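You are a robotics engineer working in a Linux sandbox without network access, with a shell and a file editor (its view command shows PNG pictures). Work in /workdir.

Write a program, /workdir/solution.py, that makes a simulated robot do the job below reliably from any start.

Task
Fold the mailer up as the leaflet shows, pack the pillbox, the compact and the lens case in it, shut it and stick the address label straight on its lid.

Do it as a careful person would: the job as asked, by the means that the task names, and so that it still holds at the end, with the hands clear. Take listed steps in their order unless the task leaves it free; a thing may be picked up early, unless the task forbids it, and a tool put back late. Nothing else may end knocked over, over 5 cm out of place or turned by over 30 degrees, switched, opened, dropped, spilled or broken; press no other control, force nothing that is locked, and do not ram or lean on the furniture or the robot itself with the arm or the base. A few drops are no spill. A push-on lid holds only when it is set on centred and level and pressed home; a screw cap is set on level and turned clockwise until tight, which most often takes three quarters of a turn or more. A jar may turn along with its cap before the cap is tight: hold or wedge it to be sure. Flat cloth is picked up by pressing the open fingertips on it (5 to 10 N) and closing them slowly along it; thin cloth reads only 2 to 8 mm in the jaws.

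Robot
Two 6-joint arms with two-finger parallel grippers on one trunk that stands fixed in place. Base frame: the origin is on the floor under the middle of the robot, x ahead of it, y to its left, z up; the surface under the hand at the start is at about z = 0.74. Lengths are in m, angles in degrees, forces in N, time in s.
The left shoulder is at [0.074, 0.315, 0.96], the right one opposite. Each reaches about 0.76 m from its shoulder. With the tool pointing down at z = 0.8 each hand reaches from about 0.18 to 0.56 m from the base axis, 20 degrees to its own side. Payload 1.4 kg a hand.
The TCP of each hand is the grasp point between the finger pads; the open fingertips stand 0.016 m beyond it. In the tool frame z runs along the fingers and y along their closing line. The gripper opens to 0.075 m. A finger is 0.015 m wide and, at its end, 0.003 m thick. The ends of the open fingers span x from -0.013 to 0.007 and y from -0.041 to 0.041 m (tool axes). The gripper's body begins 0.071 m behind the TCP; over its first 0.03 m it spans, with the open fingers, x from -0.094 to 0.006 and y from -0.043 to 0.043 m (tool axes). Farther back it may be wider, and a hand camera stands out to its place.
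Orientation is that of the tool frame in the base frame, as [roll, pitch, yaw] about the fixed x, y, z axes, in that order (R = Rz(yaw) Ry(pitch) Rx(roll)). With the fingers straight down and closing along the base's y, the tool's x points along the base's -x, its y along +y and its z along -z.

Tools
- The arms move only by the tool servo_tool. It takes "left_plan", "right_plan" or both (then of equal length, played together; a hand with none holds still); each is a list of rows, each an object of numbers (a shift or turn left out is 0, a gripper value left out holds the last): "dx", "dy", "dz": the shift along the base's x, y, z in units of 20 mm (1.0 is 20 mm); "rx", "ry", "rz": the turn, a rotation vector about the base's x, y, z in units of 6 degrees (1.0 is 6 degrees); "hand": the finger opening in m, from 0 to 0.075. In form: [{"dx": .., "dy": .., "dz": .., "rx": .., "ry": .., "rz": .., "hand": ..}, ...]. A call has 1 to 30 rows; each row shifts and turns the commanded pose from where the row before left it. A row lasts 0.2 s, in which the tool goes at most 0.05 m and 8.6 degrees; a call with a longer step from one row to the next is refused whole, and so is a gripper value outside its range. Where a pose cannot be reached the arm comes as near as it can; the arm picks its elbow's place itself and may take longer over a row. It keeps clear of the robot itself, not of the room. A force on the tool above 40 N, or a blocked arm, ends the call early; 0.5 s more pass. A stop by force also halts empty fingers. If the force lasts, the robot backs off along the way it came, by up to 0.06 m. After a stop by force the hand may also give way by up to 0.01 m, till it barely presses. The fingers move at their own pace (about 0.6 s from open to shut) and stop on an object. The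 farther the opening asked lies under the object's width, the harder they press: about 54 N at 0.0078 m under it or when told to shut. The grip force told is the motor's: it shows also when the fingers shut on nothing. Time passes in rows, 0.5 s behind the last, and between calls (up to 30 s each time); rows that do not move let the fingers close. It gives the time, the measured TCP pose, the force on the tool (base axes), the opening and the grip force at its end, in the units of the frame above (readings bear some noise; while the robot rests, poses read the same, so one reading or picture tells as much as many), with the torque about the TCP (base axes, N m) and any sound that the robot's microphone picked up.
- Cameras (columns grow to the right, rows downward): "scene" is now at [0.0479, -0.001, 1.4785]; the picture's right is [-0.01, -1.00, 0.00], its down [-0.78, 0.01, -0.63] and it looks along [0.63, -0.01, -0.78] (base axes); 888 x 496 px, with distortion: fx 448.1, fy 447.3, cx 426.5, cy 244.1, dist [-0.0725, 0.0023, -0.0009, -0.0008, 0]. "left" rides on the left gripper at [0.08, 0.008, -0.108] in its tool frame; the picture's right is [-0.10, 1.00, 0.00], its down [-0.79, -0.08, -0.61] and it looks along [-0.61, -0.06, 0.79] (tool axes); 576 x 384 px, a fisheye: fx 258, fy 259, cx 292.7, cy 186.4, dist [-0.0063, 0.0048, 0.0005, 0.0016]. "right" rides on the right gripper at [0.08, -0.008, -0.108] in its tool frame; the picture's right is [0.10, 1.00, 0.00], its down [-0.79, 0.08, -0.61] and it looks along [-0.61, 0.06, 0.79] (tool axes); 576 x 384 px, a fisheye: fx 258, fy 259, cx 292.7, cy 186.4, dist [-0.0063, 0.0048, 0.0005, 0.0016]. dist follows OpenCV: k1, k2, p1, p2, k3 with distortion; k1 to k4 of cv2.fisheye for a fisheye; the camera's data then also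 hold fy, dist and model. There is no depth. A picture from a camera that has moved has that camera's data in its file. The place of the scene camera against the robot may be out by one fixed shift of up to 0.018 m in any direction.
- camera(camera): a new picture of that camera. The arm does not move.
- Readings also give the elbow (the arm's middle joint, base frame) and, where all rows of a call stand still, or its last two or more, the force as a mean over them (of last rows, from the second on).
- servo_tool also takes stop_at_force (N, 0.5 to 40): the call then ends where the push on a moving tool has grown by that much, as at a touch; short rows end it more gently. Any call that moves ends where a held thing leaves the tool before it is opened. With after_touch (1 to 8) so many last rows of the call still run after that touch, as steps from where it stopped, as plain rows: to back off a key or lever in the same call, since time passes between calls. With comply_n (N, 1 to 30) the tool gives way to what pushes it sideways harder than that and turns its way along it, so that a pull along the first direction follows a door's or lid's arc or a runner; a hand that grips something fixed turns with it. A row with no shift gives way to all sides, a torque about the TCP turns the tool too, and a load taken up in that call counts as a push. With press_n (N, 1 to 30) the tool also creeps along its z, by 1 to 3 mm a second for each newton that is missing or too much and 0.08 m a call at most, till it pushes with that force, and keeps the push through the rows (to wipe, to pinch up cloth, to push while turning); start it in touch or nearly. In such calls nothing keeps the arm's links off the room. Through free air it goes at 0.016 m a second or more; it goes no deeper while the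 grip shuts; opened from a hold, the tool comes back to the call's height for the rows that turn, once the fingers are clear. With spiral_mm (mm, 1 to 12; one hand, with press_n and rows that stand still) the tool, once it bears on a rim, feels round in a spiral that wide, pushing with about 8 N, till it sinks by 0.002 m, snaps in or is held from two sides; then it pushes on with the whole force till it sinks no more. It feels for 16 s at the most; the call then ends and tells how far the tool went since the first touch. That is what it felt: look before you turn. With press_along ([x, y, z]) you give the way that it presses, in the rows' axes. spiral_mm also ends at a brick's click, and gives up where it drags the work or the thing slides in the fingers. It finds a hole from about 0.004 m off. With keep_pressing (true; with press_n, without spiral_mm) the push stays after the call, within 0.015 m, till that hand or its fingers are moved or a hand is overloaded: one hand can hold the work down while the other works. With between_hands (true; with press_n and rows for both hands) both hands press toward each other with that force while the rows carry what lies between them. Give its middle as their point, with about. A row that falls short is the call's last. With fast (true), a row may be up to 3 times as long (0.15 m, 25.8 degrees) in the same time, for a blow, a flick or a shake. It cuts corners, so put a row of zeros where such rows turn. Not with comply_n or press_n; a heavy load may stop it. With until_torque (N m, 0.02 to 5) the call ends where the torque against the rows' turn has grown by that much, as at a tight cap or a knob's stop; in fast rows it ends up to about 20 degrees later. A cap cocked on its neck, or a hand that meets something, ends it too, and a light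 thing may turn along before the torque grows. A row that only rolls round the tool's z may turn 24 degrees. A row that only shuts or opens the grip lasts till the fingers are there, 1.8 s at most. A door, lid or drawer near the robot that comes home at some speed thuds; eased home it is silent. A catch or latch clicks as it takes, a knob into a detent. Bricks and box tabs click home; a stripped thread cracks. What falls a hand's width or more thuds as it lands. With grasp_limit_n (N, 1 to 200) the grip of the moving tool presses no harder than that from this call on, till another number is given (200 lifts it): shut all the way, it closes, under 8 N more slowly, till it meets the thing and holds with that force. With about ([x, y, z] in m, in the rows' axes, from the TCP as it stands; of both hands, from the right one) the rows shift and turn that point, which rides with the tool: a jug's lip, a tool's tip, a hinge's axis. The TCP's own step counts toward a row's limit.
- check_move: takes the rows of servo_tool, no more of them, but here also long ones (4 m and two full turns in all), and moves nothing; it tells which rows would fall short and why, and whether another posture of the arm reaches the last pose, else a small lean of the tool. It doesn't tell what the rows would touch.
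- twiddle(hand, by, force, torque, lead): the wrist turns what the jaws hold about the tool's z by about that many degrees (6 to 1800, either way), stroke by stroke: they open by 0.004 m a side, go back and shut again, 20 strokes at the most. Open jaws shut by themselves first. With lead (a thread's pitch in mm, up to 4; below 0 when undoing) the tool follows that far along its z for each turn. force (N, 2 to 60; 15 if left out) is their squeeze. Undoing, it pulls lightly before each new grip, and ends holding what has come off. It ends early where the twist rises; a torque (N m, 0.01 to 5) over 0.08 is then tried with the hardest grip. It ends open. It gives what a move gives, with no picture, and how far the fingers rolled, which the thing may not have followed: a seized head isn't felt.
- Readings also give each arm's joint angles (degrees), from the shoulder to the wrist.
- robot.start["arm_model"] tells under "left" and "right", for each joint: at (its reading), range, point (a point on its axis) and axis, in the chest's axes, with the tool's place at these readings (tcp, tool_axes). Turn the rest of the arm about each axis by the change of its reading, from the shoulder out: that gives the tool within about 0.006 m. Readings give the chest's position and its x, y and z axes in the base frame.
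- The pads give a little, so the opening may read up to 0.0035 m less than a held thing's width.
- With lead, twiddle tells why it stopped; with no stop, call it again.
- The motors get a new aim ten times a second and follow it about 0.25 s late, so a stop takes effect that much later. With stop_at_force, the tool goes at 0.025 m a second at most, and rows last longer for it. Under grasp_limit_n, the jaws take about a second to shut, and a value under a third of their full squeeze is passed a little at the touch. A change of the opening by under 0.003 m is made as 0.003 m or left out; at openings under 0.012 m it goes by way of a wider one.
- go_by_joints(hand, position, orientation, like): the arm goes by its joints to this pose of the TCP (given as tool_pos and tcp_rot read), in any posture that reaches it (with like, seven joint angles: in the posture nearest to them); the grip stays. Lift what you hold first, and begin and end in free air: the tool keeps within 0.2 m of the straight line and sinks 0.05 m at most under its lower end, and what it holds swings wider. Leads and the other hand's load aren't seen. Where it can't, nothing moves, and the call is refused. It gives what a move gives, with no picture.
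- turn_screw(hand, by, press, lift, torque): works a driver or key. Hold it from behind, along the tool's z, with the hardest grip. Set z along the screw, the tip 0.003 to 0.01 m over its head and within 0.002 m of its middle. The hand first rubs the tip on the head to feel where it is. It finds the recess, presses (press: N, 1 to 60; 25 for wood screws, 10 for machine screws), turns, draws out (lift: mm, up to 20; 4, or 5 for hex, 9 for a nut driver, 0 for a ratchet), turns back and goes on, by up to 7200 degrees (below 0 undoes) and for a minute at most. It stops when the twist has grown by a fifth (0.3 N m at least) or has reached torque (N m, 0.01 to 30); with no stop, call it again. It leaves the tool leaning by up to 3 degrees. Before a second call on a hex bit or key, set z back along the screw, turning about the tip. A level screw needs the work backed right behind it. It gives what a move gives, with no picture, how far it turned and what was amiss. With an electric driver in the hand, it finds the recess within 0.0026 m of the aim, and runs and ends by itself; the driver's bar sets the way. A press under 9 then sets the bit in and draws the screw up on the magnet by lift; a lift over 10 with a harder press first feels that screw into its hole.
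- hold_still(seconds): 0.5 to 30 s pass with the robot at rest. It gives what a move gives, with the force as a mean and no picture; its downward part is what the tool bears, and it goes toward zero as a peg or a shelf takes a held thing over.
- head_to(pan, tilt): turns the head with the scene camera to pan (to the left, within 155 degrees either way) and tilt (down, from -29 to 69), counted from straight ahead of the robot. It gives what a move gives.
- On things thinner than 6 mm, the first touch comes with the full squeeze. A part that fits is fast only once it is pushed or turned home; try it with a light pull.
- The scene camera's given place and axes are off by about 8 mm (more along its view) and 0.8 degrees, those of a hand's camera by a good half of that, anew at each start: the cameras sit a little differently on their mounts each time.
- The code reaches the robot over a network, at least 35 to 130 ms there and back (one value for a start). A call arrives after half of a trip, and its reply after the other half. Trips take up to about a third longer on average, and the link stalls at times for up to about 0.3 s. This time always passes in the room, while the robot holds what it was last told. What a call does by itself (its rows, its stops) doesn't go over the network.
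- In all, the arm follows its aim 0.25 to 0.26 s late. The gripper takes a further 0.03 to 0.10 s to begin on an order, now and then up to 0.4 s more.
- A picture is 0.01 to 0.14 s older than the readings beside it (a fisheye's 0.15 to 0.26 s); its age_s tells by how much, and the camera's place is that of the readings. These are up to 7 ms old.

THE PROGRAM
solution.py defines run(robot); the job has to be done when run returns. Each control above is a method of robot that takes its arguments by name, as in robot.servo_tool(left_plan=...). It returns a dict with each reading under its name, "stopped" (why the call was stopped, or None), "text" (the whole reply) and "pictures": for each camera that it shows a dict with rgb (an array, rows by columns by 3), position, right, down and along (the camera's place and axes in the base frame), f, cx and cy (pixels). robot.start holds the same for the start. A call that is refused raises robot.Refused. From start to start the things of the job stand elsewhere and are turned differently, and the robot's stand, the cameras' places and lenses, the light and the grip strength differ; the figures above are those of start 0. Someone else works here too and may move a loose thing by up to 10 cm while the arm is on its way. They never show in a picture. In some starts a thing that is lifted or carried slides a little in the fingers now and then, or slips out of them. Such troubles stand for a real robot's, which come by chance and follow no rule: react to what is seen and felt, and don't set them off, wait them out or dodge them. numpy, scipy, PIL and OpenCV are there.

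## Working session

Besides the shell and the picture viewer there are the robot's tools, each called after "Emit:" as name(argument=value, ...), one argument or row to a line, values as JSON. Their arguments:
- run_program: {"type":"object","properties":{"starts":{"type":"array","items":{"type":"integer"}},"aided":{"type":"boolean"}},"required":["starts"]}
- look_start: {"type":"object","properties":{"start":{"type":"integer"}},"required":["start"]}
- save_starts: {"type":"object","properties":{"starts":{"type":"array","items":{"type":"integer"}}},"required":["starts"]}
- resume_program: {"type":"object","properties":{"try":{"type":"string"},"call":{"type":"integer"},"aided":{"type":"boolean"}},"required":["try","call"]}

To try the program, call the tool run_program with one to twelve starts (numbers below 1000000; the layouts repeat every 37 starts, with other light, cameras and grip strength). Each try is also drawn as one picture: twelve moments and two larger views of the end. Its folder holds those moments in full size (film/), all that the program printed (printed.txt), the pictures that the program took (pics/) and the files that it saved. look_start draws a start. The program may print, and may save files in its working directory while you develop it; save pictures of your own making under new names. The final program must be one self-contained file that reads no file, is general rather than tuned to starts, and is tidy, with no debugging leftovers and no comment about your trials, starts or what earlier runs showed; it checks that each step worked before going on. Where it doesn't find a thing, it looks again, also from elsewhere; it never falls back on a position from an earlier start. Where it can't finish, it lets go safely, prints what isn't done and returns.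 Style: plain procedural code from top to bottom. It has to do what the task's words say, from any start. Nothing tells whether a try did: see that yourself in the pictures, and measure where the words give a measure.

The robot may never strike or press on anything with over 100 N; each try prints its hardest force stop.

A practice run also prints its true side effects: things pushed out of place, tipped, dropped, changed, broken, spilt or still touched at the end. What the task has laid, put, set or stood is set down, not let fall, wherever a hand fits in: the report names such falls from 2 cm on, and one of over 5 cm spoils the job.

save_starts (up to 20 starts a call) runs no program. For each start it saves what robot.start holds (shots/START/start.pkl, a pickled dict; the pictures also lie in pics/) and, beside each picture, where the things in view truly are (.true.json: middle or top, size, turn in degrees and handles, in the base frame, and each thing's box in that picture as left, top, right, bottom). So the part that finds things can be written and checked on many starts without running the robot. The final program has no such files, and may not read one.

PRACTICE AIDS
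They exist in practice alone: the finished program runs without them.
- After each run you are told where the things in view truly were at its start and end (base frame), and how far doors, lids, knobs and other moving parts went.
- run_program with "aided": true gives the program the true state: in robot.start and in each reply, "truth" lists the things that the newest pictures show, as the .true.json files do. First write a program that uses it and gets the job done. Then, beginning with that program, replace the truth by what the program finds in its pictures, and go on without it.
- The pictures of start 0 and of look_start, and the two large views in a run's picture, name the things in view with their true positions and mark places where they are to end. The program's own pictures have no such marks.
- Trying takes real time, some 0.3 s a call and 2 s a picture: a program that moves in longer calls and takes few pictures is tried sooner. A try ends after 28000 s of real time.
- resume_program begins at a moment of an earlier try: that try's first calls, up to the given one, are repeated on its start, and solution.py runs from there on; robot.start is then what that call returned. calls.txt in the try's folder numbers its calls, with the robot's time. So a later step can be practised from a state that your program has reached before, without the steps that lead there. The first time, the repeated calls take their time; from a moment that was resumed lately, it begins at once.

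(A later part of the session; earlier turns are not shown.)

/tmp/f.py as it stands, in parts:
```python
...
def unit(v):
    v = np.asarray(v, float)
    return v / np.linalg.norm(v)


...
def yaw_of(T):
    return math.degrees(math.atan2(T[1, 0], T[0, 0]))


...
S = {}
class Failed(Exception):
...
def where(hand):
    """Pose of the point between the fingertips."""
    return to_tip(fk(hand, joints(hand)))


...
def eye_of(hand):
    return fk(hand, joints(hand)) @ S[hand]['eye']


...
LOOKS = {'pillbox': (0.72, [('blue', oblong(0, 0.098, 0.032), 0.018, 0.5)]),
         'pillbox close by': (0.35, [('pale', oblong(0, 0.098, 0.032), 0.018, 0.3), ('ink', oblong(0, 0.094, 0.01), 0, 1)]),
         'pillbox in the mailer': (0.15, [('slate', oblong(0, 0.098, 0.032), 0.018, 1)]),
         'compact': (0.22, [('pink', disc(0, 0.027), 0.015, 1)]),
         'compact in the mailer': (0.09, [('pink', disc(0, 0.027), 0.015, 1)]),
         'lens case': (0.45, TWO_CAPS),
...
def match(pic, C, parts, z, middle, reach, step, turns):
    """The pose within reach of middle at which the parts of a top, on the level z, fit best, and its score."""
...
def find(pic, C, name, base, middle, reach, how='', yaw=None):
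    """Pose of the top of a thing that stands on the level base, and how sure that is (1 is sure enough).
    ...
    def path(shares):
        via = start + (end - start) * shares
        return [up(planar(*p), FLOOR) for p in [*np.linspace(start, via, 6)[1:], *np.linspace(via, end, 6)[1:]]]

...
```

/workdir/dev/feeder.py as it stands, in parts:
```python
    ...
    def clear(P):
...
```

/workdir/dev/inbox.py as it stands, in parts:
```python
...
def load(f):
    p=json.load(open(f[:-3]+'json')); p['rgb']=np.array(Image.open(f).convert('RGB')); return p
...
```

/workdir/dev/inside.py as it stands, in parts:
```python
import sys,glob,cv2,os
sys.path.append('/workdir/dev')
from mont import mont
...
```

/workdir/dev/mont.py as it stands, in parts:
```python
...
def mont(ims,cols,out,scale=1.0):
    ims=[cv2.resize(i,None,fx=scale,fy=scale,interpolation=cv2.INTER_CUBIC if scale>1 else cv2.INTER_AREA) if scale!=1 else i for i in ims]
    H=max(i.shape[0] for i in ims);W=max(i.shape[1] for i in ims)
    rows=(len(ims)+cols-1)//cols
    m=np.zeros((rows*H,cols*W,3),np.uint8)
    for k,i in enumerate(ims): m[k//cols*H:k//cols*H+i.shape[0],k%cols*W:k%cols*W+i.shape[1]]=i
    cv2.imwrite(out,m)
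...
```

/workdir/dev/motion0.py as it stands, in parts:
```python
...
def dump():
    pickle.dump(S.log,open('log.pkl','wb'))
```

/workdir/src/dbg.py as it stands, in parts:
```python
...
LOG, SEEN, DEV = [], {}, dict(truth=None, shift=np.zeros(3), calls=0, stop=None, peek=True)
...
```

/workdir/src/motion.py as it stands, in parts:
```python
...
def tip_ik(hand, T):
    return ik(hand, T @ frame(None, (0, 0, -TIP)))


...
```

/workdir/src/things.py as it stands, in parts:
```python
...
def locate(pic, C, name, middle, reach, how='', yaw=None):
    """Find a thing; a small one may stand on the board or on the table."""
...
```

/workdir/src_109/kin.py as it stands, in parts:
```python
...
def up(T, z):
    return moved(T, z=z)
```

```bash
cd /workdir && for d in runs/116_*; do echo "## $d"; grep -E "=====|NEAR|TROUBLE|SAID|gripped| down " $d/log.txt | grep -v click | awk '/=====/{h=$0; next} {if(h){print h; h=""} print}' | cut -c1-130 | awk '/ down /{printf "%s ", $NF; next} {print}' | awk '/=====.*sticking/{exit} {print}'; done; sed -n '/packing the lens/,$p' runs/116_start1174/log.txt | grep -v "look\|spot board" | cut -c1-150 | head -30
```

```text
## runs/116_start1111
83/157 ===== raising the back wall 21:10:01
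169/324 TROUBLE test
194/365 TROUBLE a flap was missed
400/760 ===== locking the right side wall 21:21:23
422/806 SAID stopped in row 4 (right hand): the held thing left the tool; the commanded pose is now the measured one
443/847 ===== locking the left side wall 21:23:40
465/892 SAID stopped in row 6 (left hand): the held thing left the tool; the commanded pose is now the measured one
470/900 SAID stopped in row 3 (left hand): the held thing left the tool; the commanded pose is now the measured one
495/947 ===== packing the pillbox 21:26:26
-3.8] -3.8] -3.8] 510/968 gripped pillbox 0.0316 26 True
530/1008 ===== packing the compact 21:27:27
1.5] 1.5] 1.5] 545/1026 gripped compact 0.0552 26 True
564/1058 ===== packing the lens case 21:28:16
1.1] 1.1] 1.1] 579/1079 gripped lens case 0.0292 26 True
## runs/116_start1122
82/155 ===== raising the back wall 21:09:58
103/200 SAID stopped in row 2 (left hand): the force on the tool passed its limit at 40 N (the readings are from after the stop); 
176/329 TROUBLE test
218/413 TROUBLE the mailer is not to be seen
411/796 ===== locking the right side wall 21:21:43
433/841 SAID stopped in row 4 (right hand): the held thing left the tool; the commanded pose is now the measured one
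440/851 SAID stopped in row 1 (right hand): the held thing left the tool; the commanded pose is now the measured one
458/891 ===== locking the left side wall 21:24:12
480/934 SAID stopped in row 30 (left hand): the held thing left the tool; the commanded pose is now the measured one
483/939 SAID stopped in row 6 (left hand): the held thing left the tool; the commanded pose is now the measured one
490/950 SAID stopped in row 3 (left hand): the held thing left the tool; the commanded pose is now the measured one
494/955 SAID stopped in row 5 (left hand): the held thing left the tool; the commanded pose is now the measured one
509/986 ===== packing the pillbox 21:26:52
4.2] 1.7] 1.7] 525/1006 gripped pillbox 0.0316 26 True
545/1045 ===== packing the compact 21:27:50
-0.6] -0.6] -0.6] 559/1062 gripped compact 0.0552 26 True
578/1095 ===== packing the lens case 21:28:35
0.8] 0.8] 0.8] 592/1113 gripped lens case 0.0291 26 True
645/1204 ===== folding the right wing in 21:30:45
678/1255 TROUBLE a wing does not stay in
724/1328 ===== shutting the lid 21:33:30
757/1386 SAID stopped in row 2 (right hand): the held thing left the tool; the commanded pose is now the measured one
## runs/116_start1137
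63/113 ===== raising the back wall 21:09:11
139/252 TROUBLE test
327/622 ===== locking the right side wall 21:18:29
342/659 SAID stopped in row 30 (right hand): the held thing left the tool; the commanded pose is now the measured one
345/665 SAID stopped in row 8 (right hand): the held thing left the tool; the commanded pose is now the measured one
351/674 SAID stopped in row 2 (right hand): the held thing left the tool; the commanded pose is now the measured one
373/718 ===== locking the left side wall 21:21:13
398/765 SAID stopped in row 2 (left hand): the held thing left the tool; the commanded pose is now the measured one
402/772 SAID stopped in row 4 (left hand): the held thing left the tool; the commanded pose is now the measured one
403/772 SAID stopped in row 1 (left hand): the held thing left the tool; the commanded pose is now the measured one
407/777 SAID stopped in row 4 (left hand): the held thing left the tool; the commanded pose is now the measured one
422/809 ===== packing the pillbox 21:23:36
-1.4] -1.4] -1.4] 451/852 gripped pillbox 0.0315 26 True
470/890 ===== packing the compact 21:24:58
] 1.8] 1.8] 486/910 gripped compact 0.0545 26 True
505/942 ===== packing the lens case 21:25:45
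6.3] 6.8] 6.5] 522/966 gripped lens case 0.0008 42 False
522/966 TROUBLE the lens case was missed
5.7] 5.8] ] 552/1007 gripped lens case 0.0238 42 False
552/1007 TROUBLE the lens case was missed
6.1] 3.2] 3.6] 582/1045 gripped lens case 0.062 42 False
1.8] 1.8] 1.8] 601/1077 gripped lens case 0.0293 26 True
## runs/116_start1140
64/111 ===== raising the back wall 21:09:13
152/272 TROUBLE test
171/303 TROUBLE a flap was missed
381/710 ===== locking the right side wall 21:19:39
407/761 SAID stopped in row 4 (right hand): the held thing left the tool; the commanded pose is now the measured one
411/766 SAID stopped in row 4 (right hand): the held thing left the tool; the commanded pose is now the measured one
412/767 SAID stopped in row 3 (right hand): the held thing left the tool; the commanded pose is now the measured one
436/814 ===== locking the left side wall 21:22:33
460/859 SAID stopped in row 7 (left hand): the held thing left the tool; the commanded pose is now the measured one
465/867 SAID stopped in row 4 (left hand): the held thing left the tool; the commanded pose is now the measured one
483/902 ===== packing the pillbox 21:24:51
-0.3] -0.3] -0.3] 496/919 gripped pillbox 0.0316 26 True
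513/953 ===== packing the compact 21:25:41
2.3] ] ] 529/972 gripped compact 0.0545 26 True
562/1026 ===== packing the lens case 21:26:52
0.9] 0.9] 0.9] 577/1045 gripped lens case 0.0292 26 True
## runs/116_start1143
64/111 ===== raising the back wall 21:09:13
175/326 TROUBLE test
194/357 TROUBLE a flap was missed
410/763 ===== locking the right side wall 21:20:38
434/811 SAID stopped in row 6 (right hand): the held thing left the tool; the commanded pose is now the measured one
439/818 SAID stopped in row 3 (right hand): the held thing left the tool; the commanded pose is now the measured one
458/859 ===== locking the left side wall 21:23:11
481/902 SAID stopped in row 30 (left hand): the held thing left the tool; the commanded pose is now the measured one
483/906 SAID stopped in row 5 (left hand): the held thing left the tool; the commanded pose is now the measured one
486/909 SAID stopped in row 6 (left hand): the held thing left the tool; the commanded pose is now the measured one
491/917 SAID stopped in row 4 (left hand): the held thing left the tool; the commanded pose is now the measured one
495/922 SAID stopped in row 4 (left hand): the held thing left the tool; the commanded pose is now the measured one
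510/954 ===== packing the pillbox 21:25:43
-2.3] -2.3] -2.3] 523/973 gripped pillbox 0.0316 26 True
537/1005 SAID the left forearm leant on something, up to 8 N
542/1012 ===== packing the compact 21:26:43
3.7] -1.2] -1.2] 558/1031 gripped compact 0.0548 26 True
576/1062 ===== packing the lens case 21:27:33
-0.8] -0.8] -0.8] 591/1080 gripped lens case 0.0612 26 False
3.3] 1.3] 1.3] 616/1119 gripped lens case 0.0291 26 True
## runs/116_start1174
64/111 ===== raising the back wall 21:09:10
134/243 TROUBLE test
152/273 TROUBLE a flap was missed
362/684 ===== locking the right side wall 21:19:53
385/730 SAID stopped in row 6 (right hand): the held thing left the tool; the commanded pose is now the measured one
390/737 SAID stopped in row 3 (right hand): the held thing left the tool; the commanded pose is now the measured one
408/774 ===== locking the left side wall 21:22:26
431/818 SAID stopped in row 30 (left hand): the held thing left the tool; the commanded pose is now the measured one
434/822 SAID stopped in row 3 (left hand): the held thing left the tool; the commanded pose is now the measured one
439/832 SAID stopped in row 3 (left hand): the held thing left the tool; the commanded pose is now the measured one
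445/839 SAID stopped in row 1 (left hand): the held thing left the tool; the commanded pose is now the measured one
460/871 ===== packing the pillbox 21:24:59
0.1] 0.1] 0.1] 473/890 gripped pillbox 0.0316 26 True
492/927 ===== packing the compact 21:25:52
5.3] 1.7] 1.7] 506/944 gripped compact 0.0547 26 True
525/976 ===== packing the lens case 21:26:38
7.1] 6.8] 7.3] 542/1000 gripped lens case 0.0248 42 False
542/1000 TROUBLE the lens case was missed
7.3] ] 6.9] 572/1041 gripped lens case 0.0239 42 False
572/1041 TROUBLE the lens case was missed
593/1068 TROUBLE the lens case is out of reach
6.4] 6.5] 6.1] 623/1107 gripped lens case 0.0599 42 False
624/1108 SAID stopped in row 4 (left hand): the held thing left the tool; the commanded pose is now the measured one
643/1137 TROUBLE the lens case is out of reach
664/1164 TROUBLE the lens case is out of reach
525/976 ===== packing the lens case 21:26:38
529/977 spot lens case 2.08 [718. 317. 767.] -105 err [ 9.5 -7.9] -6
533/986 hover lens case 1.82 [11. -9.  0.] -4.5
539/993 down [2.1 0.4 7.1]
540/994 down [2.3 0.1 6.8]
541/995 down [ 4.3 -0.6  7.3]
542/1000 gripped lens case 0.0248 42 False
542/1000 TROUBLE the lens case was missed
559/1018 spot lens case 2.05 [719. 327. 767.] -98 err [ 9.5 -6.9] -6
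563/1027 hover lens case 1.79 [11. -8.  0.] -5.5
569/1034 down [ 1.8 -0.3  7.3]
570/1035 down [ 1.9 -0.3  7. ]
571/1036 down [ 1.9 -0.   6.9]
572/1041 gripped lens case 0.0239 42 False
572/1041 TROUBLE the lens case was missed
589/1060 spot lens case 2.03 [721. 333. 767.] -91 err [ 9.5 -7.9] -4
593/1068 hover lens case 1.62 [13. -3.  0.] -8.5
593/1068 TROUBLE the lens case is out of reach
610/1086 spot lens case 2.01 [721. 333. 767.] -91 err [ 9.5 -7.9] -4
614/1095 hover lens case 1.83 [ 3. -3.  0.] -12.0
620/1103 down [ 1.4 -0.3  6.4]
621/1104 down [ 4.  -0.3  6.5]
622/1105 down [ 7.8 -0.   6.1]
623/1107 gripped lens case 0.0599 42 False
624/1108 SAID stopped in row 4 (left hand): the held thing left the tool; the commanded pose is now the measured one
639/1129 spot lens case 2.03 [721. 334. 767.] -90 err [10.5 -7.9] -6
643/1137 hover lens case 1.27 [10. -3.  0.] 6.0
643/1137 TROUBLE the lens case is out of reach
660/1155 spot lens case 2.03 [720. 334. 767.] -90 err [ 9.5 -7.9] -6
664/1164 hover lens case 1.57 [14. -3.  0.] -4.5
```

```bash
cd /workdir && cat > dev/hover.py <<'E'
import sys,glob,json,math,os,pickle,re,importlib.util,numpy as np,cv2
from multiprocessing import Pool
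spec=importlib.util.spec_from_file_location('s','/tmp/f.py'); s=importlib.util.module_from_spec(spec); spec.loader.exec_module(s)
def cases(d):
    try: LOG=pickle.load(open(d+'/log.pkl','rb')); txt=open(d+'/log.txt').read()
    except Exception: return []
    out=[]
    for m in re.finditer(r'^(\d+)/\d+ hover (pillbox|compact|lens case) ',txt,re.M):
        e=[e for e in LOG if e['call']==int(m.group(1)) and e['cam']=='left']
        if not e or not e[0]['truth']: continue
        e=e[0]; t=[t for t in e['truth'] if t['name']==m.group(2)]
        if not t: continue
        s.S.clear(); s.S.update(e['S']); s.S['reply']=e['r']
        out.append(dict(d=d,call=e['call'],name=m.group(2),pic=e['pic'],C=s.eye_of('left'),W=s.where('left'),true=np.array(t[0]['centre'])+e['shift'],yaw=t[0]['yaw'],board=s.S['board'],scene=s.S[m.group(2)]))
    return out
if __name__=='__main__':
    ds=sorted(d for r in sys.argv[1:] for d in glob.glob('runs/%s_*'%r))
    A=[c for d in ds for c in cases(d)]
    pickle.dump(A,open('/tmp/hover.pkl','wb')); print(len(A))
E
python3 dev/hover.py '09[1-9]' '10[0-8]' 111 116 && cat > /tmp/h2.py <<'E'
import sys; sys.path.append('/workdir/dev')
from hover import *
np.set_printoptions(precision=1,suppress=True,linewidth=200)
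A=pickle.load(open('/tmp/hover.pkl','rb'))
def one(c):
    p=dict(c['pic'],rgb=cv2.imdecode(c['pic']['rgb'],1)); s.S['board']=c['board']
    base=s.TABLE+(0.01 if c['true'][2]>0.754 else 0)
    T,sure=s.find(p,c['C'],c['name'],base,c['scene'][:2,3],0.03,' close by',s.yaw_of(c['scene']))
    ray=T[:3,3]-c['C'][:3,3]; u=s.unit(ray*(1,1,0))[:2]; slope=np.linalg.norm(ray[:2])/-ray[2]
    err=(T[:2,3]-c['true'][:2]); es=c['scene'][:2,3]-c['true'][:2]
    dz=np.arange(-0.012,0.0161,0.002); sc=[]
    least,parts=s.LOOKS.get(c['name']+' close by',s.LOOKS[c['name']])
    for z in dz:
        m=T[:3,3]+ray*z/ray[2]
        sc.append(s.match(p,c['C'],parts,m[2],m[:2],0.004,0.001,[s.yaw_of(T)])[1])
    return c['name'],c['d'][5:],np.hypot(c['true'][0]-0.06,c['true'][1]-0.3)*1000,slope,err@u*1000,es@u*1000,dz[np.argmax(sc)]*1000
with Pool(2) as P: R=P.map(one,A)
pickle.dump(R,open('/tmp/R.pkl','wb'))
for n in s.PACKING:
    X=np.array([r[2:] for r in R if r[0]==n]); print(n,'reach slope err sceneerr dzfit')
    for lo,hi in ((0,400),(400,450),(450,500),(500,550),(550,600),(600,700)):
        Y=X[(X[:,0]>=lo)&(X[:,0]<hi)]
        if len(Y): print(' ',len(Y),np.median(Y,0),Y.std(0))
for r in R:
    if r[2]>590: print(r[:2],np.array(r[2:]))
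E
python3 /tmp/h2.py
```

```text
132
pillbox reach slope err sceneerr dzfit
  4 [368.7   1.   -4.4  -1.1  -8. ] [18.6  0.   5.3  5.3  1.4]
  5 [426.9   1.1   5.6   3.1  -6. ] [8.8 0.  3.8 1.5 3. ]
  10 [483.9   1.1   3.3   1.2  -6. ] [17.4  0.1  4.6  4.3  2.2]
  6 [526.3   1.   -1.6   2.6  -8. ] [7.8 0.1 7.7 3.3 3.5]
  11 [574.3   1.1  -5.9  -3.5  -8. ] [15.4  0.1  7.2  7.3  2. ]
  1 [620.6   1.6  -2.9   0.2  -6. ] [0. 0. 0. 0. 0.]
compact reach slope err sceneerr dzfit
  1 [396.8   1.  -23.1 -15.1  -2. ] [0. 0. 0. 0. 0.]
  8 [439.9   1.   -7.2  -1.6  -2. ] [9.9 0.1 6.5 6.2 1.7]
  13 [482.3   1.   -5.9  -3.4  -2. ] [13.4  0.1  5.6 14.8  3.5]
  8 [513.6   1.1  -0.7  -0.2  -1. ] [ 7.8  0.1  9.9 22.   3.8]
  11 [570.4   1.1  -3.9  -1.8   2. ] [10.1  0.  11.6  7.9  5.1]
lens case reach slope err sceneerr dzfit
  11 [366.2   1.1   0.6   0.4  -2. ] [8.8 0.  4.9 2.7 2.7]
  9 [428.5   1.1   2.8   6.5  -2. ] [13.9  0.1 25.2 15.8  3.7]
  5 [466.9   1.1  -3.6  -0.1  -4. ] [7.4 0.  5.2 5.8 1. ]
  7 [537.2   1.1  -2.1   1.   -2. ] [9.  0.1 5.9 6.2 2.4]
  9 [576.7   1.1  -1.2  -1.2  -4. ] [16.2  0.4 32.1 23.2  5.7]
  13 [648.6   2.1  21.2   9.6   6. ] [20.5  0.4 18.  10.7  4.9]
('lens case', '104_start122') [606.8   1.4  -6.4  -3.5   0. ]
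('pillbox', '104_start150') [595.1   1.3  -5.9  -3.5  -6. ]
('lens case', '104_start150') [606.    1.2 -38.9 -28.6  16. ]
('lens case', '104_start150') [606.    1.3  -3.4  -2.3  -4. ]
('lens case', '104_start156') [601.5   1.3   7.5   6.    0. ]
('pillbox', '105_start150') [594.9   1.2  -6.7  -4.4  -8. ]
('lens case', '105_start150') [590.    1.2   2.1  -9.3  10. ]
('lens case', '105_start150') [590.    1.   -2.1  -2.   -6. ]
('pillbox', '105_start165') [620.6   1.6  -2.9   0.2  -6. ]
('lens case', '108_start1137') [597.3   2.3 100.1  71.5 -12. ]
('lens case', '108_start1137') [597.3   1.3  13.2   9.1   0. ]
('lens case', '116_start1137') [648.6   2.1  24.4   9.6   4. ]
('lens case', '116_start1137') [637.4   1.8  26.5   9.3  10. ]
('lens case', '116_start1137') [639.7   2.   17.3   7.9   2. ]
('lens case', '116_start1174') [649.    2.1  25.   11.6   6. ]
('lens case', '116_start1174') [650.4   2.1  23.3  10.8   6. ]
('lens case', '116_start1174') [652.8   2.2  23.3  10.1   8. ]
('lens case', '116_start1174') [652.8   2.2  13.2  10.    4. ]
('lens case', '116_start1174') [651.8   2.4  21.2  11.    6. ]
('lens case', '116_start1174') [651.8   2.1  24.    9.9   8. ]
```

```bash
cd /workdir && cat > /tmp/h3.py <<'E'
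import sys; sys.path.append('/workdir/dev')
from hover import *
np.set_printoptions(precision=1,suppress=True,linewidth=200)
R=pickle.load(open('/tmp/R.pkl','rb')); A=pickle.load(open('/tmp/hover.pkl','rb'))
for n in s.PACKING:
    X=np.array([r[2:] for r in R if r[0]==n]); print(n,'hand - scene along view')
    for lo,hi in ((0,450),(450,550),(550,625),(625,700)):
        Y=X[(X[:,0]>=lo)&(X[:,0]<hi)]
        if len(Y): print(' ',lo,np.sort(Y[:,2]-Y[:,3]).round().astype(int))
ims=[]
for c,r in zip(A,R):
    if r[2]>625:
        p=dict(c['pic'],rgb=cv2.imdecode(c['pic']['rgb'],1)); s.S['board']=c['board']; o=[]
        for sag in (0,0.008):
            T,sure=s.locate(p,s.up(c['C'],-sag),c['name'],c['scene'][:2,3],0.03,' close by',s.yaw_of(c['scene']))
            o.append('%s %.0f %.2f'%((T-c['scene'])[:2,3]*1000,(s.yaw_of(T)-c['yaw']+90)%180-90,sure))
        W=c['W']; print(r[1],'yaw',c['yaw'],'scene yawerr %.0f'%((s.yaw_of(c['scene'])-c['yaw']+90)%180-90),o,'roll %.0f'%math.degrees(math.asin(W[2,1])),'head %.0f'%s.yaw_of(W), np.degrees(s.tip_ik('left',W)[0]))
        ims.append(p['rgb'][60:260,150:440,::-1])
sys.path.append('dev'); from mont import mont
mont([cv2.resize(i,None,fx=1.7,fy=1.7) for i in ims[:6]],3,'/tmp/b.png',1.0)
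E
python3 /tmp/h3.py; sed -n 1,116p src/kin.py
```

```text
pillbox hand - scene along view
  0 [-7 -7 -5 -5 -3  1  4  4  5]
  450 [-10  -8  -8  -7  -4  -2  -2   0   0   0   1   1   1   3   4   5]
  550 [-9 -7 -3 -3 -2 -2  0  0  0  1  3  4]
compact hand - scene along view
  0 [-11  -9  -8  -8  -6  -6  -5  -3  -3]
  450 [-11 -10  -9  -8  -7  -7  -6  -6  -5  -4  -4  -3  -2  -2  -1   1   1   2  11  36  37]
  550 [-8 -6 -3 -2 -2 -2 -2 -2  5  8  8]
lens case hand - scene along view
  0 [-8 -6 -6 -6 -4 -4 -4 -3 -2  0  0  0  0  0  1  1  2  3  4 28]
  450 [-9 -5 -4 -4 -3 -1 -1 -1 -1  0  0  1]
  550 [-10  -6  -4  -3  -3  -1   0   0   1   1   4  11  29]
  625 [ 3  9 10 13 13 13 14 15 17]
116_start1137 yaw 81.0 scene yawerr -4 ['[14. -5.] -8 2.16', '[-3.  1.] -6 2.37'] roll -0 head 167 [ 3.9 72.3 35.  33.  11.5 13. ]
116_start1137 yaw 98.0 scene yawerr -8 ['[17. -3.] -19 1.58', '[ 1. -1.] -12 1.78'] roll -0 head -180 [ 3.5 73.2 31.2 37.3  2.1  2.6]
116_start1137 yaw 103.0 scene yawerr -4 ['[9. 3.] -6 2.15', '[-8.  2.] -11 2.08'] roll 0 head -171 [ 3.6 67.1 45.8 26.4 -4.2 -4.4]
116_start1174 yaw 81.0 scene yawerr -6 ['[11. -9.] -10 1.82', '[-5. -2.] -8 1.98'] roll 0 head 165 [ 4.  75.1 28.9 34.8 12.8 14.2]
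116_start1174 yaw 87.0 scene yawerr -6 ['[11. -8.] -11 1.79', '[-4. -2.] -14 1.94'] roll 0 head 171 [ 3.9 73.3 32.9 32.2  8.2  9.4]
116_start1174 yaw 93.0 scene yawerr -4 ['[13. -3.] -13 1.62', '[-3. -1.] -16 1.90'] roll 0 head 179 [ 3.6 72.9 34.2 31.5  2.9  3.4]
116_start1174 yaw 93.0 scene yawerr -4 ['[ 3. -3.] -16 1.83', '[-16.   0.] -16 1.86'] roll -0 head 179 [ 3.5 73.4 34.4 31.9  2.8  3.1]
116_start1174 yaw 96.0 scene yawerr -6 ['[10. -3.] 0 1.27', '[-3. -1.] -18 1.70'] roll -0 head 180 [ 3.5 76.6 28.5 34.4  2.4  2.8]
116_start1174 yaw 96.0 scene yawerr -6 ['[14. -3.] -10 1.57', '[ 0. -1.] -18 1.86'] roll -0 head 180 [ 3.3 72.6 34.  31.2  2.4  2.5]
import contextlib
import itertools
import math
import re
from functools import partial
import numpy as np
import cv2
from scipy.optimize import least_squares
from scipy.spatial import cKDTree
from scipy.spatial.transform import Rotation as Rot

TABLE = 0.74
SIDE = {'left': 1.0, 'right': -1.0}
Q_LOW = np.radians([-148, -88, 2, -88, -88, -118])
Q_HIGH = np.radians([148, 118, 175, 88, 88, 118])


def rx(a):
    c, s = math.cos(a), math.sin(a)
    return np.array([[1, 0, 0], [0, c, -s], [0, s, c]])


def ry(a):
    c, s = math.cos(a), math.sin(a)
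    return np.array([[c, 0, s], [0, 1, 0], [-s, 0, c]])


def rz(a):
    c, s = math.cos(a), math.sin(a)
    return np.array([[c, -s, 0], [s, c, 0], [0, 0, 1]])


def frame(R=None, p=(0, 0, 0)):
    T = np.eye(4)
    if R is not None:
        T[:3, :3] = R
    T[:3, 3] = p
    return T


def inv(T):
    return frame(T[:3, :3].T, -T[:3, :3].T @ T[:3, 3])


def apply(T, pts):
    return np.asarray(pts, float) @ T[:3, :3].T + T[:3, 3]


def rotvec(R):
    return cv2.Rodrigues(np.ascontiguousarray(R))[0].ravel()


def rotmat(v):
    return cv2.Rodrigues(np.asarray(v, float).reshape(3, 1))[0]


def unit(v):
    v = np.asarray(v, float)
    return v / np.linalg.norm(v)


def links(hand, q):
    """Frames of the six joints and of the TCP."""
    out = []
    T = frame(None, (0.06, 0.3 * SIDE[hand], 0.96))
    steps = ((rz, (0, 0, 0)), (ry, (0.02, 0, 0)), (ry, (0, 0, 0.264)), (ry, (-0.06, 0, 0.245)),
             (rx, (0, 0, 0.074)), (rz, (0, 0, 0)))
    for (turn, shift), a in zip(steps, q):
        T = T @ frame(turn(a), shift)
        out.append(T)
    out.append(T @ frame(None, (0.044, 0, 0.1663)))
    return out


def fk(hand, q):
    return links(hand, q)[-1]


def ik(hand, T):
    """Joint angles for a TCP pose, and the margin (rad) to the nearest limit; below 0 if out of reach."""
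    R = T[:3, :3]
    w = T[:3, 3] - R @ (0.044, 0, 0.1663) - (0.06, 0.3 * SIDE[hand], 0.96)
    q1 = math.atan2(w[1], w[0])
    M = rz(-q1) @ R
    q5 = math.asin(max(-1.0, min(1.0, -M[1, 2])))
    pitch = math.atan2(M[0, 2], M[2, 2])
    if pitch < -0.5:
        pitch += 2 * math.pi
    q6 = math.atan2(M[1, 0], M[1, 1])
    r = math.hypot(w[0], w[1]) - 0.02 - 0.074 * math.sin(pitch)
    z = w[2] - 0.074 * math.cos(pitch)
    a, b, bend = 0.264, math.hypot(0.06, 0.245), math.atan2(0.06, 0.245)
    c = (r * r + z * z - a * a - b * b) / (2 * a * b)
    e = math.acos(max(-1.0, min(1.0, c)))
    q2 = math.atan2(r, z) - math.atan2(b * math.sin(e), a + b * math.cos(e))
    q3 = e + bend
    q = np.array([q1, q2, q3, pitch - q2 - q3, q5, q6])
    margin = min(np.min(q - Q_LOW), np.min(Q_HIGH - q), e - 0.2 if c < 1 else -0.2 - 3 * (c - 1))
    return q, margin


def read_pose(reply, hand):
    R = Rot.from_euler('xyz', reply[hand + '_tcp_rot'], degrees=True).as_matrix()
    return frame(R, reply[hand + '_tool_pos'])


def blend(A, B, s):
    R = rotmat(rotvec(B[:3, :3] @ A[:3, :3].T) * s) @ A[:3, :3]
    return frame(R, A[:3, 3] + s * (B[:3, 3] - A[:3, 3]))


def row_between(A, B):
    d = (B[:3, 3] - A[:3, 3]) / 0.02
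    w = np.degrees(rotvec(B[:3, :3] @ A[:3, :3].T)) / 6
    return dict(zip(('dx', 'dy', 'dz', 'rx', 'ry', 'rz'), map(float, np.r_[d, w])))
```

View /tmp/b.png

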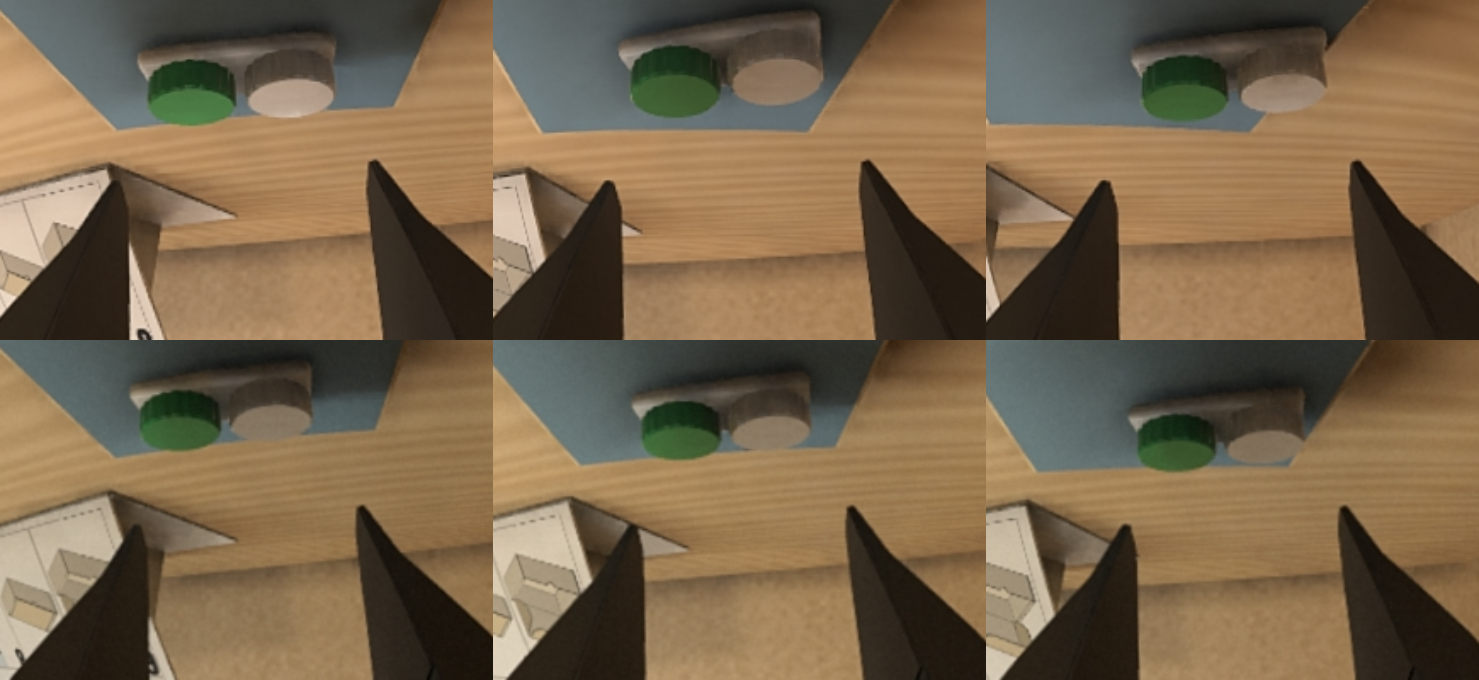

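```bash
cd /workdir; ls; ls src; wc -l src/*; cat src/pack.py
```

```text
__pycache__
dev
pics
runs
shots
solution.py
src
src_080
src_083
src_086
src_091
src_098
src_104
src_105
src_106
src_109
start0
cam.py
card.py
dbg.py
erect.py
flat.py
head.py
kin.py
label.py
look.py
main.py
model.py
motion.py
pack.py
shut.py
things.py
tips.py
    35 src/cam.py
   140 src/card.py
   164 src/dbg.py
   543 src/erect.py
    72 src/flat.py
     5 src/head.py
   138 src/kin.py
   147 src/label.py
   148 src/look.py
    79 src/main.py
    78 src/model.py
   293 src/motion.py
   155 src/pack.py
   169 src/shut.py
   110 src/things.py
    27 src/tips.py
  2303 total


# For each thing: its length and width, its place in the mailer, and the hand's heading there with its roll on
# the way in and at the floor.
PACKING = {'pillbox': (0.098, 0.032, (0.022, 0.0), 90, -16, -16), 'compact': (0.056, 0.056, (-0.008, 0.03), 180, -6, -6),
           'lens case': (0.062, 0.03, (-0.012, -0.031), 90, -10, -2)}
PADS = (0.002, 0, 0)


def in_mailer(T):
    return outside(T[:3, 3], S['box'], 0.113, 0.16) < 0


def best_grip(name, T, others, like=None):
    """The hand's pose on a thing, the breadth that it takes, its pitch, and whether it can go into the mailer so.
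    Its camera keeps clear of the lid, and its fingers of the others, each an oblong as (pose, length, breadth).
    With like, a pose that is turned little from that one is preferred."""
    length, breadth = PACKING[name][:2]
    base = T[2, 3] - STANDS[name][0]
    turns = {'pillbox': (0, 180), 'lens case': (0, 90, 180, 270), 'compact': range(0, 360, 15)}[name]
    found = []
    for turn, pitch, roll in itertools.product(turns, (26, 20, 32, 38, 42), (0, 4, -4, 8, -8, 13, -13)):
        lengthwise = name == 'lens case' and turn % 180 > 0
        size = length if lengthwise else breadth
        half = min(size + 0.024, WIDE) / 2
        z = base + 0.0045 + 0.7 * half * abs(math.sin(math.radians(roll)))
        G = pose((*T[:2, 3], z), yaw_of(T) + turn, pitch, roll, PADS)
        fingers = apply(G, list(itertools.product((-0.012, 0.007), (-half - 0.008, half + 0.008), (0,))))
        from_lid = outside(apply(G, (0.085, 0, -0.125)), S['box'] @ planar(0.0565, 0), 0.07, 0.34)
        free = min(0.01, from_lid, *(outside(fingers, *other) for other in others))
        direct = pitch <= 32 and abs(roll) <= 4 and not lengthwise
        cost = abs(pitch - 26) / 12 + abs(roll) / 6 + 2 * (not direct) - 200 * free + abs((yaw_of(T) + turn) % 360 - 170) / 150
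        if like is not None:
            cost += np.linalg.norm(rotvec((inv(like) @ G)[:3, :3]))
        if reach_margin('left', [G, up(G, 0.06)]) > 0.04:
            found.append((cost, G, size, pitch, direct))
    if not found:
        raise Failed('the %s is out of reach' % name)
    return min(found, key=lambda grip: grip[0])[1:]


def holding(size):
    return size - 0.009 < width('left') < size + 0.005


def pick_up(name, T, others):
    """Take a thing with the left hand, and turn the hand away from the lid's wing. Gives the grip's figures."""
    G, size, _, _ = best_grip(name, T, others)
    opening = min(size + 0.024, WIDE)
    over = max((moved(G, -back, 0, 0.13) for back in (0, 0.03, 0.06)), key=lambda P: min(reach_margin('left', [P]), 0.1))
    move(0.18, left=[(over, opening), up(G, 0.05)])
    settle('left', within=0.002, tries=2)
    seen, sure = locate(picture('left'), eye_of('left'), name, T[:2, 3], 0.03, ' close by', yaw_of(T))
    note('hover', name, '%.2f' % sure, (seen - T)[:3, 3] * 1000, '%.1f' % yaw_of(inv(T) @ seen))  #dev
    if sure < 1 or np.linalg.norm(seen[:2, 3] - T[:2, 3]) > 0.025:
        raise Failed('the %s was moved' % name)
    G, size, pitch, direct = best_grip(name, seen, others, G)
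    move(left=[(up(G, 0.05), min(size + 0.024, WIDE)), up(G, 0.022)])
    settle('left')
    move(0.05, left=G)
    for _ in range(2):
        note('down', (where('left') - G)[:3, 3] * 1000)  #dev
        if where('left')[2, 3] > G[2, 3] + 0.002:
            make_up('left')
            stay('left', 2)
    note('down', (where('left') - G)[:3, 3] * 1000)  #dev
    stay('left', 2, 0.0, grasp_limit_n=15)
    unload('left')
    note('gripped', name, width('left'), pitch, direct)  #dev
    if not holding(size):
        raise Failed('the %s was missed' % name)
    S['load'] = inv(G) @ up(seen, -STANDS[name][0])
    x, y, _ = local('left')[:3, 3]
    move(0.1, left=[up(G, 0.04), S['box'] @ pose((0.75 * x, max(y, 0.18 + 0.45 * x), 0.052), 160, pitch, 0, PADS)])
    return size, pitch, direct


def let_go(opening):
    """Press what the left hand holds lightly on what is under it, and open."""
    move(0.04, left=(wanted('left'), None, (0, 0, -2)))
    move(rest=2, options=dict(grasp_limit_n=200), left=(None, min(opening, WIDE), NO_PUSH))
    S['load'] = None


def set_aside():
    """Set what the left hand holds down on the table beside the mailer, lying as it is easiest to take."""
    def grip(turn):
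        return S['box'] @ frame(rz(math.radians(turn)), (-0.02, 0.17, TABLE - FLOOR)) @ inv(S['load'])

    G = min((grip(turn) for turn in (0, 180)), key=lambda G: abs(yaw_of(G) % 360 - 135))
    move(0.1, left=[up(G, 0.045), up(G, 0.02)])
    settle('left')
    move(0.04, left=G)
    let_go(width('left') + 0.016)
    lift_off('left')


def put_in(name, size, pitch):
    length, _, (x, y), heading, roll_in, roll = PACKING[name]
    tilt = math.radians(max(pitch - 28, 0))

    def at(z, roll, x=x, y=y):
        return pose((x, y, 0.0065 + z + length / 2 * tilt), heading, min(pitch, 28), roll, PADS)

    def carry(*keys):
        play('left', keys, 0.1)
        if not holding(size):
            S['load'] = None
            raise Failed('the %s has slipped from the fingers' % name)

    beside = pose((-0.03, 0.175, 0.05), 160, pitch, 0, PADS)
    carry(beside)
    if has_moved():
        carry(beside)
    carry(pose((-0.03, 0.16, 0.088), 150, pitch, 0, PADS), at(0.08, roll_in), at(0.05, roll_in))
    carry(at(0.02, (roll_in + roll) / 2))
    settle('left')
    peek('held', 'left')  #dev
    for slack in (0.006, 0.011, 0.016):
        play('left', [at(0, roll)], 0.04)
        let_go(size + slack)
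        play('left', [at(0.02, (roll_in + roll) / 2), at(0.045, roll_in)], 0.1, 2)
        stay('left', 2, 0.0, grasp_limit_n=15)
        note('empty', width('left'))  #dev
        if width('left') < 0.005:
            break
    else:
        raise Failed('the %s stays in the fingers' % name)
    if name == 'pillbox':
        play('left', [at(0.035, 0, -0.024), at(0.002, 0, -0.024), at(0.002, -4, -0.004),
                      (at(0.002, -16, 0.018), None, (1, 0, 0)), (at(0.014, -5, 0.0), None, NO_PUSH), at(0.045, 0, 0.0)])
    play('left', [up(local('left'), 0.055), pose((-0.04, 0.17, 0.13), 140, 20)], 0.12, grasp_limit_n=200)


def pack(name):
    """Put a thing into the mailer. One that can only be taken awkwardly is first set down nearer."""
    for _ in range(4):
        park('left')
        look(free={'lid': (-15, 15)})
        put_back()
        T, sure = find(picture('scene'), S['scene'], name, TABLE + CARD, S['box'][:2, 3], 0.06, ' in the mailer')
        if sure > 1 and in_mailer(T):
            note('packed', name, '%.2f' % sure, (inv(S['box']) @ T)[:2, 3] * 1000, '%.0f' % yaw_of(inv(S['box']) @ T))  #dev
            return
        later = list(PACKING)[list(PACKING).index(name) + 1:]
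        spot('left', 'board', name, *later)
        if in_mailer(S[name]):
            return
        others = [(S['box'], 0.14, 0.21)] + [(S[other], *PACKING[other][:2]) for other in later]
        size, pitch, direct = pick_up(name, S[name], others)
        if direct:
            put_in(name, size, pitch)
        else:
            set_aside()
    raise Failed('the %s is not in the mailer' % name)
```

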